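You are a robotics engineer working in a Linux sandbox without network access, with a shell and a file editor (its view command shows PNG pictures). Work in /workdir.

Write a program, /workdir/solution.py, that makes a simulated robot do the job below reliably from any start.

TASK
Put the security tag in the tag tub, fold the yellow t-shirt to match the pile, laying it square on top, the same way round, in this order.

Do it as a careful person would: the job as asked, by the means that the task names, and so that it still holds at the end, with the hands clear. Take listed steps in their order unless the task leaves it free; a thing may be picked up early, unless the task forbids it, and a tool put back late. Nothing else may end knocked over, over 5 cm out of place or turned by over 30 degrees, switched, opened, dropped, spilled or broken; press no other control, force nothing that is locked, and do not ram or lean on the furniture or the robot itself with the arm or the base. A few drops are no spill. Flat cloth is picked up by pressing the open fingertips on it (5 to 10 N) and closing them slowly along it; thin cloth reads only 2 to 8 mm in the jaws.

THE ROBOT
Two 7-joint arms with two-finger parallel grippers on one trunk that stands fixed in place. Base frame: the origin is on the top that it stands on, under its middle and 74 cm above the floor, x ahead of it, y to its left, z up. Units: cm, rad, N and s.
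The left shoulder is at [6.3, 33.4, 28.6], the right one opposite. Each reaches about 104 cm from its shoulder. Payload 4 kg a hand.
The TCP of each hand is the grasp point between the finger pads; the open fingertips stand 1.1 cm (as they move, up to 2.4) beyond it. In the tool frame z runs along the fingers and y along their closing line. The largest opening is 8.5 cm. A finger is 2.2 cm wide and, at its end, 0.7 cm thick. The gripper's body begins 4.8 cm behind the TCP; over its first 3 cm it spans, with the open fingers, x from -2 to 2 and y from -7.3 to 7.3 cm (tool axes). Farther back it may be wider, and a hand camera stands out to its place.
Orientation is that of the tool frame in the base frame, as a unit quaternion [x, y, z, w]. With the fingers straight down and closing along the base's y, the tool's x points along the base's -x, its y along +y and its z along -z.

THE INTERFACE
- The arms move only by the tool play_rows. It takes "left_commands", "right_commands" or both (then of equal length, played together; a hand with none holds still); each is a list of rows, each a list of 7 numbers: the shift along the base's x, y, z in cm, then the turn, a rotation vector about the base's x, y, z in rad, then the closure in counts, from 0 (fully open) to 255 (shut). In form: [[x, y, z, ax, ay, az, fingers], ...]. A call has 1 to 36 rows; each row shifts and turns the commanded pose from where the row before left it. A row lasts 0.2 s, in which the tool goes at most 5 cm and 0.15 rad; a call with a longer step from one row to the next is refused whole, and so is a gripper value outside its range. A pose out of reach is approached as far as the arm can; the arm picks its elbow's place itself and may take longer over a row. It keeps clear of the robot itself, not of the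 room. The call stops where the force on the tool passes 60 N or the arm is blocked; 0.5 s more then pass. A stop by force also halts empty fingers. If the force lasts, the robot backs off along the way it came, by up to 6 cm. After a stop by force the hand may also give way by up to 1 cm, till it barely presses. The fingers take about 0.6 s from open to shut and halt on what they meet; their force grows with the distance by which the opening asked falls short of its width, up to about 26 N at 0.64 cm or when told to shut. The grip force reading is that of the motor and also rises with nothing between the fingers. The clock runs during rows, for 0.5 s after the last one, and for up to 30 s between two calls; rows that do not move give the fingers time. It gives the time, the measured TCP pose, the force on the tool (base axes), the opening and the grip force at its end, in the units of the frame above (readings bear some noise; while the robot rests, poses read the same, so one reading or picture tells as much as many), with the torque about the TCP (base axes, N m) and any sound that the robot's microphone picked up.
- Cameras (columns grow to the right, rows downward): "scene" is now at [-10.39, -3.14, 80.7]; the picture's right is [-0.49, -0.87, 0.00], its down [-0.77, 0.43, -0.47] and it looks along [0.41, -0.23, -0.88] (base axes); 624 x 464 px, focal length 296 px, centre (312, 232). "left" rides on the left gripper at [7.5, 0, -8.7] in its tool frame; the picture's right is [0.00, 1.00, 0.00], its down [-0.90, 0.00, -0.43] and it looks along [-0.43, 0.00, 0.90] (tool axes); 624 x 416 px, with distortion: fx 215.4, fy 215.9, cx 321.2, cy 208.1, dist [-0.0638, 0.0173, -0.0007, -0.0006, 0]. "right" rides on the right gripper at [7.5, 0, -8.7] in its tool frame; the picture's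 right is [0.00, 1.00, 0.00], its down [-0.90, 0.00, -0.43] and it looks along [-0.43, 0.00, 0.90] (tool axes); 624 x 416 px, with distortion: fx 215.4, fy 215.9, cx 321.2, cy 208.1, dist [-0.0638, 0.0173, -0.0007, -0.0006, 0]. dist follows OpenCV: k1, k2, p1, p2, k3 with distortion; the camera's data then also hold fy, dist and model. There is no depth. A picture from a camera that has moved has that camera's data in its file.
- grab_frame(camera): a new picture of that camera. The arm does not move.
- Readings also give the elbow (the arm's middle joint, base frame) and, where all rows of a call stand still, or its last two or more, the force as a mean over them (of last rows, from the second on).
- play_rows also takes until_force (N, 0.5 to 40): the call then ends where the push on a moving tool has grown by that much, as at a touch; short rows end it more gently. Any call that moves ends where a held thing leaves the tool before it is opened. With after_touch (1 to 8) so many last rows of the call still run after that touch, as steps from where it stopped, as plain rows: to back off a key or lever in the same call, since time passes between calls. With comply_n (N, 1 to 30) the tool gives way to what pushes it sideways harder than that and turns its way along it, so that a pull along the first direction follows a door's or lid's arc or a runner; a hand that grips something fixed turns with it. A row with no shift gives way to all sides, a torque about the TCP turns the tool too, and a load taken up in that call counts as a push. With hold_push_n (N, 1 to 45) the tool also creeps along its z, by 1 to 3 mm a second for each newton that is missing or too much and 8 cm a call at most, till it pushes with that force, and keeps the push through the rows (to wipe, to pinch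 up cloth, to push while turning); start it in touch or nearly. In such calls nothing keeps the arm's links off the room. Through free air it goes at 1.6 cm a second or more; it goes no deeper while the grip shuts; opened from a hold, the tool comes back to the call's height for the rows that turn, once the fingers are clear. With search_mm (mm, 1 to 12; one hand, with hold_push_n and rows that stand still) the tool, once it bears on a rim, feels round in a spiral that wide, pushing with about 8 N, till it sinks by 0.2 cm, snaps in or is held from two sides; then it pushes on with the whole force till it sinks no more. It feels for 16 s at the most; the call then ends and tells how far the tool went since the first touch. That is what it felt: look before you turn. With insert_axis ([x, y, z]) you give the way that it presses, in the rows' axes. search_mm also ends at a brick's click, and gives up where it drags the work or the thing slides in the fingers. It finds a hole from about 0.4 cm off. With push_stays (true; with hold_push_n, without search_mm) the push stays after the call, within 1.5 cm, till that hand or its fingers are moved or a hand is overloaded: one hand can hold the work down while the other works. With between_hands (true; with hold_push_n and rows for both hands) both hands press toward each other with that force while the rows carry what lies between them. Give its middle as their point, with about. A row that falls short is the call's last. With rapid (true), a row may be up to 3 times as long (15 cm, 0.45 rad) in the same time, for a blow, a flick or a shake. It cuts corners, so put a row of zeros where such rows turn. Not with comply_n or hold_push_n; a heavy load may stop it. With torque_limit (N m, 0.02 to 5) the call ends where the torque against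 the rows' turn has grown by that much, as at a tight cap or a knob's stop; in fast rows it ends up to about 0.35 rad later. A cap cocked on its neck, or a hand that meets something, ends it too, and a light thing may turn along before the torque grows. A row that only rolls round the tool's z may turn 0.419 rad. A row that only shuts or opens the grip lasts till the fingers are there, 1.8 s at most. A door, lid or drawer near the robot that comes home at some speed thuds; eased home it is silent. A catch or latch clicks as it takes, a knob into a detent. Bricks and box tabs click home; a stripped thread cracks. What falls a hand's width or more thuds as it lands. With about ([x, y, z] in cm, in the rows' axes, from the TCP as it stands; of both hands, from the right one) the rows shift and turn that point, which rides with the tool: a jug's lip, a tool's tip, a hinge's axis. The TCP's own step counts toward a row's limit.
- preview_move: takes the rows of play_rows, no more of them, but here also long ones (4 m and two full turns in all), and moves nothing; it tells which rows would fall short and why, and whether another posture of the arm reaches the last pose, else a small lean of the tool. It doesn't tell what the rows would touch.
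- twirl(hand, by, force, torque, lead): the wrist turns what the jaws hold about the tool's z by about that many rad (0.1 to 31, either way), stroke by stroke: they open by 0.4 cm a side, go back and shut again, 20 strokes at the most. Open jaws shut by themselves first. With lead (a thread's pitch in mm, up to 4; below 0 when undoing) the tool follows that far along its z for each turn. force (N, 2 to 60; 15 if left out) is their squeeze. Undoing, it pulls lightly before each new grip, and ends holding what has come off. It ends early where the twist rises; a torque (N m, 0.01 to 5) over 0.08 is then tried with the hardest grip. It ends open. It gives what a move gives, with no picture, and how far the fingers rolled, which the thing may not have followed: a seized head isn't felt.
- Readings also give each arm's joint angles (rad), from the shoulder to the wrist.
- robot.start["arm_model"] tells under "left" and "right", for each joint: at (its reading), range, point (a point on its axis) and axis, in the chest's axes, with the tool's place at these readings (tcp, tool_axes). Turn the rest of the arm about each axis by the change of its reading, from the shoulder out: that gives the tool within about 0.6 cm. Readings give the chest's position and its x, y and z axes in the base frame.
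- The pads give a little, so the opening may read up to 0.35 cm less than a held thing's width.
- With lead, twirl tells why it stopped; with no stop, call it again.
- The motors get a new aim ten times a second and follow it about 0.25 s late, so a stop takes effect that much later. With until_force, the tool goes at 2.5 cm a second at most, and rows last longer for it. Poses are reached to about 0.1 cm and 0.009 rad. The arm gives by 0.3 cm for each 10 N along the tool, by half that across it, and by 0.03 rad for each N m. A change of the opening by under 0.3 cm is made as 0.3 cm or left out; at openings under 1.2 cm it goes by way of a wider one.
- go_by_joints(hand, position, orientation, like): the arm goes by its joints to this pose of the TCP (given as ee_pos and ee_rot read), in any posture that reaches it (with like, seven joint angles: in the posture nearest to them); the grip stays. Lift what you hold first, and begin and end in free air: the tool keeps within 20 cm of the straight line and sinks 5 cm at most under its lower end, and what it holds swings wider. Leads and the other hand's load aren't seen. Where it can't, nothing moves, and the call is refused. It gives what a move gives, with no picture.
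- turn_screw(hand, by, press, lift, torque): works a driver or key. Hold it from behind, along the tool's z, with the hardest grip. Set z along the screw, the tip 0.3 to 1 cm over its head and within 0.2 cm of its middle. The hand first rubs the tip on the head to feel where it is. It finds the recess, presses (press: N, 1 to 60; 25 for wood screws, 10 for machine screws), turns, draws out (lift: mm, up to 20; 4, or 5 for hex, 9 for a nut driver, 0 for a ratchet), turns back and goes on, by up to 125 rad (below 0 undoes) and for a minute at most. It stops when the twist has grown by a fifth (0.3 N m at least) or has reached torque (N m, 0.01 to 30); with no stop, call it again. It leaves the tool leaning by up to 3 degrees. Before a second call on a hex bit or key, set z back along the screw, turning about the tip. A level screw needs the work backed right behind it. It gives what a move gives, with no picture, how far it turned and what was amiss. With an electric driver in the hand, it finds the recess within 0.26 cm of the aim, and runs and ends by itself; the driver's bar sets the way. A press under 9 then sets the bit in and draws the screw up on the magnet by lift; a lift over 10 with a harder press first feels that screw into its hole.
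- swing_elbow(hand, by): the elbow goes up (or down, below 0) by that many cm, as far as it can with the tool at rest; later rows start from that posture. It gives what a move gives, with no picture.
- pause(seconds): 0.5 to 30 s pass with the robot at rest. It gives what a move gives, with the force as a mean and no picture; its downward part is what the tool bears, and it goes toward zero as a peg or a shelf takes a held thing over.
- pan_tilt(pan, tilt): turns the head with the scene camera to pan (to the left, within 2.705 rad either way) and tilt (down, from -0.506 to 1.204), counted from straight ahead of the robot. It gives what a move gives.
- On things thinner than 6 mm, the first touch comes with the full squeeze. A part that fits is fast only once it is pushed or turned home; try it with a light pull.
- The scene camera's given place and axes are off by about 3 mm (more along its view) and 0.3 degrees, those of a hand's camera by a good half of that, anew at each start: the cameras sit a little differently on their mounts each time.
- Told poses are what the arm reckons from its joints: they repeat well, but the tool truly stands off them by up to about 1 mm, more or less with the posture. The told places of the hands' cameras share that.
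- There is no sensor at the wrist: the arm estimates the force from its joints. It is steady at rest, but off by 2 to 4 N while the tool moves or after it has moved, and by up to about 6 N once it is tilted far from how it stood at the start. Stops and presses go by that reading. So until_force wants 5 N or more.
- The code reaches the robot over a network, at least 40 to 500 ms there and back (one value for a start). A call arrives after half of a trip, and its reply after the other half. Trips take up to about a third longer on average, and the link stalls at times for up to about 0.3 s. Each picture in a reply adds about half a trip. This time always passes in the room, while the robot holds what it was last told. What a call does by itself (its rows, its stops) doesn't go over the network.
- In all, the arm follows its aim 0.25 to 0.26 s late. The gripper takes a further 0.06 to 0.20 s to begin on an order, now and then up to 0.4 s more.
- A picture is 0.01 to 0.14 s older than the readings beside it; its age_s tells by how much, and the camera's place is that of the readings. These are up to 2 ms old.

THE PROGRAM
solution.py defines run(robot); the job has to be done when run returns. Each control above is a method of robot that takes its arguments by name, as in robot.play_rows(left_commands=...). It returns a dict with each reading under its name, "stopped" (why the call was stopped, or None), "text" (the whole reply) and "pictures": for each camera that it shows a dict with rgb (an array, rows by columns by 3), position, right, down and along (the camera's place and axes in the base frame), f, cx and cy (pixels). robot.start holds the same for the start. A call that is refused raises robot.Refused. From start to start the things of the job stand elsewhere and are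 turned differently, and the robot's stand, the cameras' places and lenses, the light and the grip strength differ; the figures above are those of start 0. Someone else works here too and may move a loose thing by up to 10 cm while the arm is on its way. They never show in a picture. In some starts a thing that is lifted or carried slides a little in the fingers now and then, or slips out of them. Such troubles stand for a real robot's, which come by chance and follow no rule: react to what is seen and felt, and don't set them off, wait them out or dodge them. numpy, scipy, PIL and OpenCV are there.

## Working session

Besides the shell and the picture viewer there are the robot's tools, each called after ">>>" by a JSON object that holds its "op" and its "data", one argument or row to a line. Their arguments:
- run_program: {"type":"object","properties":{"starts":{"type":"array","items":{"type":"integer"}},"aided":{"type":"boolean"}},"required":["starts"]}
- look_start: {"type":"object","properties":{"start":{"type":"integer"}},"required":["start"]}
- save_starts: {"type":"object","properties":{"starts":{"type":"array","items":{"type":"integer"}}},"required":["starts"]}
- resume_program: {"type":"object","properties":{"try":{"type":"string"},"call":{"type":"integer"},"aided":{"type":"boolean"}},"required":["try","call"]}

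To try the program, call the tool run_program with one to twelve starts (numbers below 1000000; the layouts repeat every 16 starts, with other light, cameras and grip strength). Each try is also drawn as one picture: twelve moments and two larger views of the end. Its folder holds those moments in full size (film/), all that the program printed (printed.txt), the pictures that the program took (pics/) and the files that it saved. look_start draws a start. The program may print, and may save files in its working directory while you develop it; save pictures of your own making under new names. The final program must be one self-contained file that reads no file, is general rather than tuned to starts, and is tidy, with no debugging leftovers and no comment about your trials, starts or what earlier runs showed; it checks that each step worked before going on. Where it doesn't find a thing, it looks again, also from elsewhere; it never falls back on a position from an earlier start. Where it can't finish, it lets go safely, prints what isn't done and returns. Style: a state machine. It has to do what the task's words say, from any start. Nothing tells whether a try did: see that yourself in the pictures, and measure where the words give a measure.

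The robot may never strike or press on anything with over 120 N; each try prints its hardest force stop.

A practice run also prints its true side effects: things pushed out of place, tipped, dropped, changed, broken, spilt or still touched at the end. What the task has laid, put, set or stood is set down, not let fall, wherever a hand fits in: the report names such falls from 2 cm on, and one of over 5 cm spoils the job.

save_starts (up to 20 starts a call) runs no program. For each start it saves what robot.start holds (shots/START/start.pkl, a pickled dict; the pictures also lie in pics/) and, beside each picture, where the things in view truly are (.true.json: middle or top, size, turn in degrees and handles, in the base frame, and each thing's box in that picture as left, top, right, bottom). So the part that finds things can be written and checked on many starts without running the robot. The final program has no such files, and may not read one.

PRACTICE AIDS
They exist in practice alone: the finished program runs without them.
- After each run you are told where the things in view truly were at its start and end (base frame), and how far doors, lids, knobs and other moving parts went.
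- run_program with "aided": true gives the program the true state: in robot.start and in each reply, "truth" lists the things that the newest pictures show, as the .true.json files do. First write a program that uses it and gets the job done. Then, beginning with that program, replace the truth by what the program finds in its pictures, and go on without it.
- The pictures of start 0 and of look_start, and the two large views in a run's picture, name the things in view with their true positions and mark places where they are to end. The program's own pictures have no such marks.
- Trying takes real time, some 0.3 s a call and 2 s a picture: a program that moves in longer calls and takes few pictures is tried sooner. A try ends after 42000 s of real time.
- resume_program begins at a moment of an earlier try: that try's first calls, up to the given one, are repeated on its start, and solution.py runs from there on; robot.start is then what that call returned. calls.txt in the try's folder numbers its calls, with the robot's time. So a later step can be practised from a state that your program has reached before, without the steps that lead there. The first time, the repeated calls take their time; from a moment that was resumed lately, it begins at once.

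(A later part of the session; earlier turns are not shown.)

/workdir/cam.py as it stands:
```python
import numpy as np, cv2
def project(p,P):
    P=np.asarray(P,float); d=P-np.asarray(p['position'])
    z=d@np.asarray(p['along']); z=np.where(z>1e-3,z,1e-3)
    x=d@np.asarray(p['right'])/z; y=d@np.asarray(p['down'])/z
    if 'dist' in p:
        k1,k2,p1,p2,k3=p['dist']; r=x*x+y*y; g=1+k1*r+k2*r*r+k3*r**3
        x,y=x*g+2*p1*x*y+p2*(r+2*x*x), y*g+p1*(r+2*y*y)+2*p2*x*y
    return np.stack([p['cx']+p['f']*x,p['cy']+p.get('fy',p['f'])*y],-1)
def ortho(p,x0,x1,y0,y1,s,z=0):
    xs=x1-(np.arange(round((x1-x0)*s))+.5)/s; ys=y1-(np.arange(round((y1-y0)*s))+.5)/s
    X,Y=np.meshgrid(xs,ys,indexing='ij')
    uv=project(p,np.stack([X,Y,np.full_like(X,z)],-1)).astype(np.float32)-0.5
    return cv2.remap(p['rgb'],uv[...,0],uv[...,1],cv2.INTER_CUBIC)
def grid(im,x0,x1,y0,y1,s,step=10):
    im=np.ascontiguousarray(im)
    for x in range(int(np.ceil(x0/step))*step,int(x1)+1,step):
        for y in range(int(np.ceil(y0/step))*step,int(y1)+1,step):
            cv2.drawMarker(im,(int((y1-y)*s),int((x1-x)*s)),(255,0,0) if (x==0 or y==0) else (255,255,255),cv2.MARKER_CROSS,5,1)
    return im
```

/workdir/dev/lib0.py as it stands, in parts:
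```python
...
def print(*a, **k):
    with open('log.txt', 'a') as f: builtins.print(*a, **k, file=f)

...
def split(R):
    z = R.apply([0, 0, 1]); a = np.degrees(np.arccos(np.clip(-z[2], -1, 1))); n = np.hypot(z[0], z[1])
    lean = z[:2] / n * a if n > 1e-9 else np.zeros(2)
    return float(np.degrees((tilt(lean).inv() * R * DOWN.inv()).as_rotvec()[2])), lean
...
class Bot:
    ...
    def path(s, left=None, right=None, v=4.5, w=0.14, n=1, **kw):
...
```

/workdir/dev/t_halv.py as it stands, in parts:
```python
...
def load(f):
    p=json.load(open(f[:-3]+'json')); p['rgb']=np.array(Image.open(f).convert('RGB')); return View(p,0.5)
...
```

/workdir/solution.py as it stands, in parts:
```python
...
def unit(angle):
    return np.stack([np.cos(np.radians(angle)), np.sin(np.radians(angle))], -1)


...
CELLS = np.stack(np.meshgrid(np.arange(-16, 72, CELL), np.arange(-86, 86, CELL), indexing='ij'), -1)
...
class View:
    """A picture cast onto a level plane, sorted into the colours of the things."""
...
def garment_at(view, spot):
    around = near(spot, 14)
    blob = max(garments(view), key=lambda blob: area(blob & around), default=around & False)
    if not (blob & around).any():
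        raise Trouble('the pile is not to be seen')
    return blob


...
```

```bash
cd /workdir; cmp solution.py sol_033.py && echo same; cat > ends_033.txt <<'EOF'
404 12.0 -58.5 -90 12.3 -58.6 23.2 -59.1
405 13.8 51.8 80 15.4 51.8 4.5 54.1
406 18.3 52.1 87 18.1 52.4 6.4 54.7
407 23.2 63.2 99 25.8 63.6 13.7 62.0
408 17.7 57.0 78 18.8 57.3 7.7 59.9
409 24.6 -62.4 -77 24.3 -62.3 35.1 -60.3
410 25.7 10.3 87 26.0 10.0 14.7 10.6
411 9.0 -50.7 -95 8.9 -50.8 19.9 -51.7
412 26.5 58.7 99 27.5 58.4 16.0 57.0
413 5.6 57.3 60 5.4 57.5 -4.4 62.9
414 27.4 -45.0 -85 26.9 -45.5 38.0 -43.9
415 13.2 59.7 67 14.0 59.9 3.4 63.9
EOF
python fin.py 033; grep -c . runs/033_*/printed.txt
```

```text
same
404 middle [ 0.3 -0.1] neck [11.2 -0.6]
405 middle [-1.6 -0.3] neck [ 9.6 -0.7]
406 middle [ 0.2 -0.3] neck [12. -2.]
407 middle [-2.6  0. ] neck [ 9.6 -0.3]
408 middle [-1.  -0.5] neck [10.4 -0.8]
409 middle [-0.3  0.2] neck [10.7 -0.3]
410 middle [-0.3  0.3] neck [11.   0.3]
411 middle [-0.1 -0.1] neck [10.9 -0. ]
412 middle [-0.9  0.5] neck [10.6  0. ]
413 middle [ 0.3 -0.1] neck [11.5  0.2]
414 middle [-0.5 -0.5] neck [10.7  0.2]
415 middle [-0.7 -0.5] neck [10.7 -0. ]
runs/033_start404/printed.txt:2
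runs/033_start405/printed.txt:0
runs/033_start406/printed.txt:0
runs/033_start407/printed.txt:0
runs/033_start408/printed.txt:0
runs/033_start409/printed.txt:0
runs/033_start410/printed.txt:0
runs/033_start411/printed.txt:0
runs/033_start412/printed.txt:0
runs/033_start413/printed.txt:0
runs/033_start414/printed.txt:0
runs/033_start415/printed.txt:0
```

View /workdir/v/m.png

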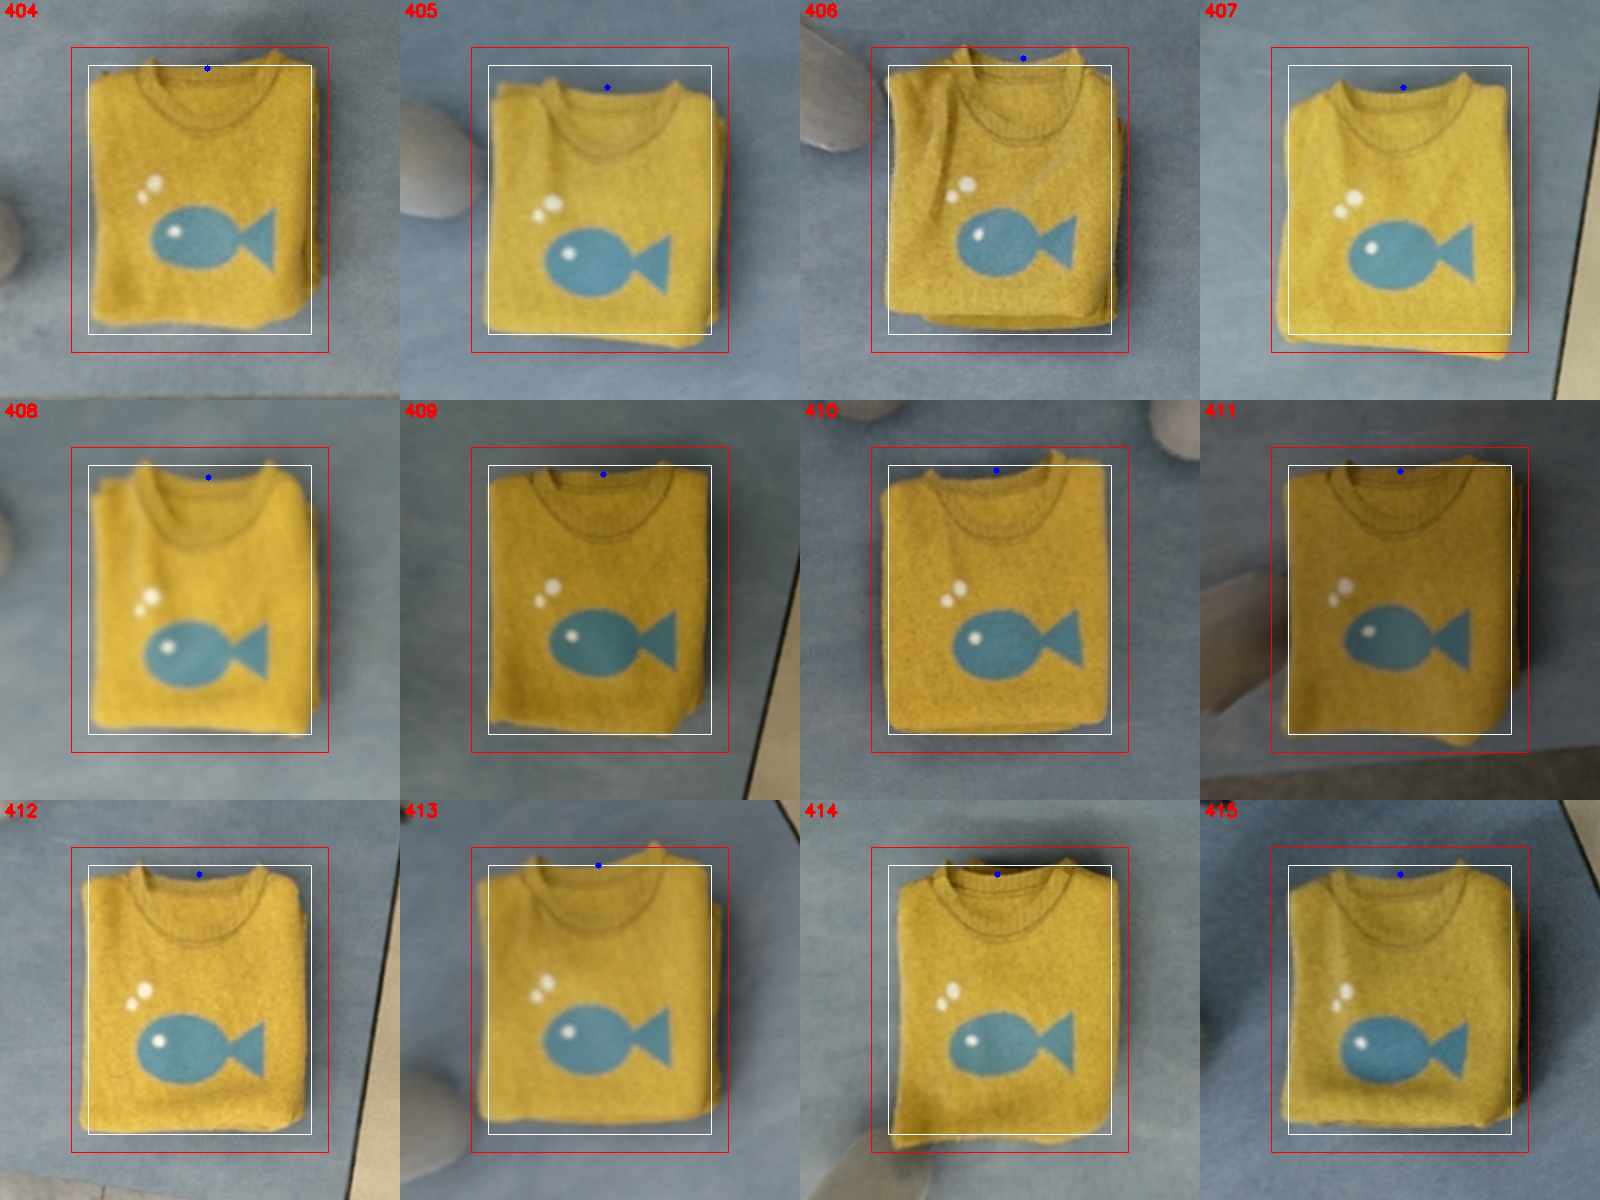

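```bash
cd /workdir; cat > dev/t_meas.py <<'EOF'
import sys; sys.path.insert(0,'/workdir/dev')
from t_seq import *
from solution import *
print('start | beyond pile: collar waist left right | length width | beyond own straight edge (collar, waist, left, right)')
for l in open('/workdir/ends_033.txt'):
    st,*v=l.split(); bx,by,turn=map(float,v[:3]); d=f'/workdir/runs/033_start{st}'
    f=sorted(glob.glob(d+'/pics/*_left.png')+glob.glob(d+'/pics/*_right.png'))[-1]
    p=json.load(open(f[:-3]+'json')); p['rgb']=np.array(Image.open(f).convert('RGB')); w=View(p,7.6)
    P=(CELLS[garment_at(w,np.array([bx,by]))]-(bx,by))@unit(turn+90+np.array([0,90])).T
    over=[];own=[]
    for ax,s,h in ((0,1,11.45),(0,-1,11.45),(1,1,9.45),(1,-1,9.45)):
        ts=np.arange(-7,7.1,.5) if ax==0 else np.arange(-8,8.1,.5)
        e=np.array([(s*P[np.abs(P[:,1-ax]-t)<.25,ax]).max() for t in ts]); m=(s*P[:,ax]).max()
        over.append(m-h); own.append(m-np.median(e))
    print(st,np.round(over,1),np.ptp(P,axis=0).round(1),np.round(own,1))
EOF
python dev/t_meas.py; cmp solution.py sol_033.py && echo unchanged; grep -n -i "start[0-9 ]\|trial\|debug\|todo" solution.py
```

```text
start | beyond pile: collar waist left right | length width | beyond own straight edge (collar, waist, left, right)
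404 [ 1.1 -0.8 -0.3  0.6] [23.2 19.2] [1.4 0.4 0.4 0. ]
405 [-1.6  0.8 -0.1  1.2] [22.2 20. ] [0.8 0.9 0.6 0.4]
406 [ 1.3 -0.5 -0.1  1.1] [23.7 19.9] [1.  0.2 0.5 0.4]
407 [-1.2  1.8  0.7  0.2] [23.5 19.8] [1.1 1.  0.7 0.3]
408 [-0.  -0.1 -0.5  0.7] [22.8 19.1] [1.1 0.7 0.4 0.2]
409 [ 0.2  0.  -0.  -0.2] [23.1 18.7] [0.8 0.3 0.3 0.1]
410 [ 0.9  0.   0.5 -0.3] [23.8 19.1] [1.8 0.2 0.1 0.1]
411 [0.7 0.8 0.3 1. ] [24.4 20.2] [0.9 1.  0.3 0.3]
412 [-0.3 -0.3  0.5 -0.4] [22.3 19. ] [0.9 0.2 0.5 0.1]
413 [ 1.5 -1.1  0.6  0.9] [23.3 20.3] [1.4 0.2 0.4 0.1]
414 [ 0.5  1.1 -0.4  0.7] [24.6 19.2] [0.5 1.  0.8 0.2]
415 [ 0.  -0.8  0.2  0.9] [22.1 20. ] [1.1 0.1 0.7 0.1]
unchanged
1141:        hand, start = self.first, self.arms.tip(self.first)
1144:        self.arms.go(hand, To(start + (excess(18 - start[0]) / 2 + 2, 0, excess(22 - start[2]))),
1278:        self.arms.move(both((start, 8, rest / 2), ((start + x) / 2 - self.collar, 21, rest), (x, 27.5, rest),
1342:        rise = [To(start + share * way, z=z, lean=level + (lean - level) * tilt ** (1 if role else 3))
```

View /workdir/runs/033_start407/film.png

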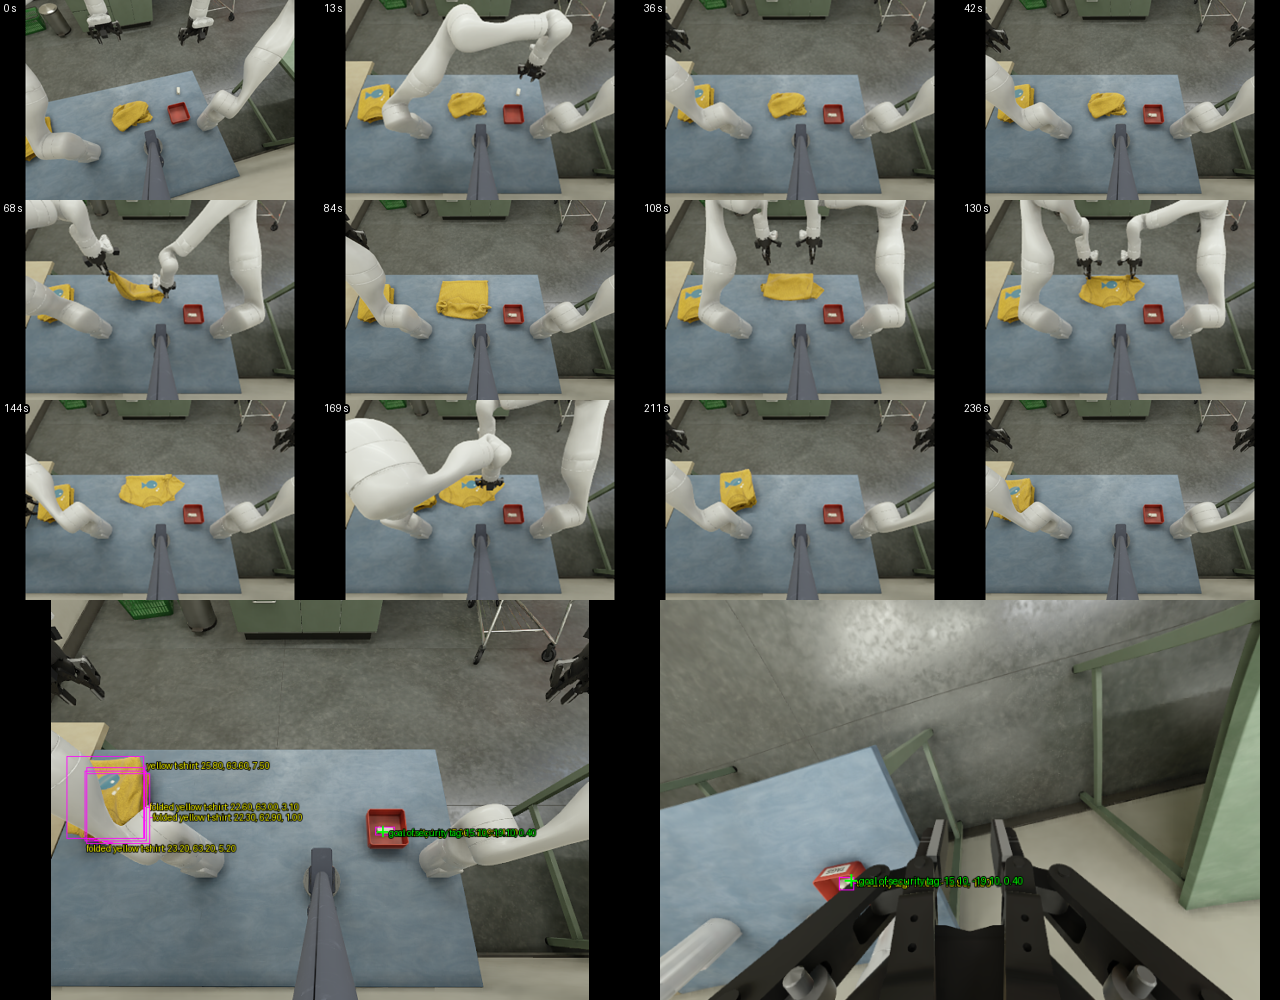

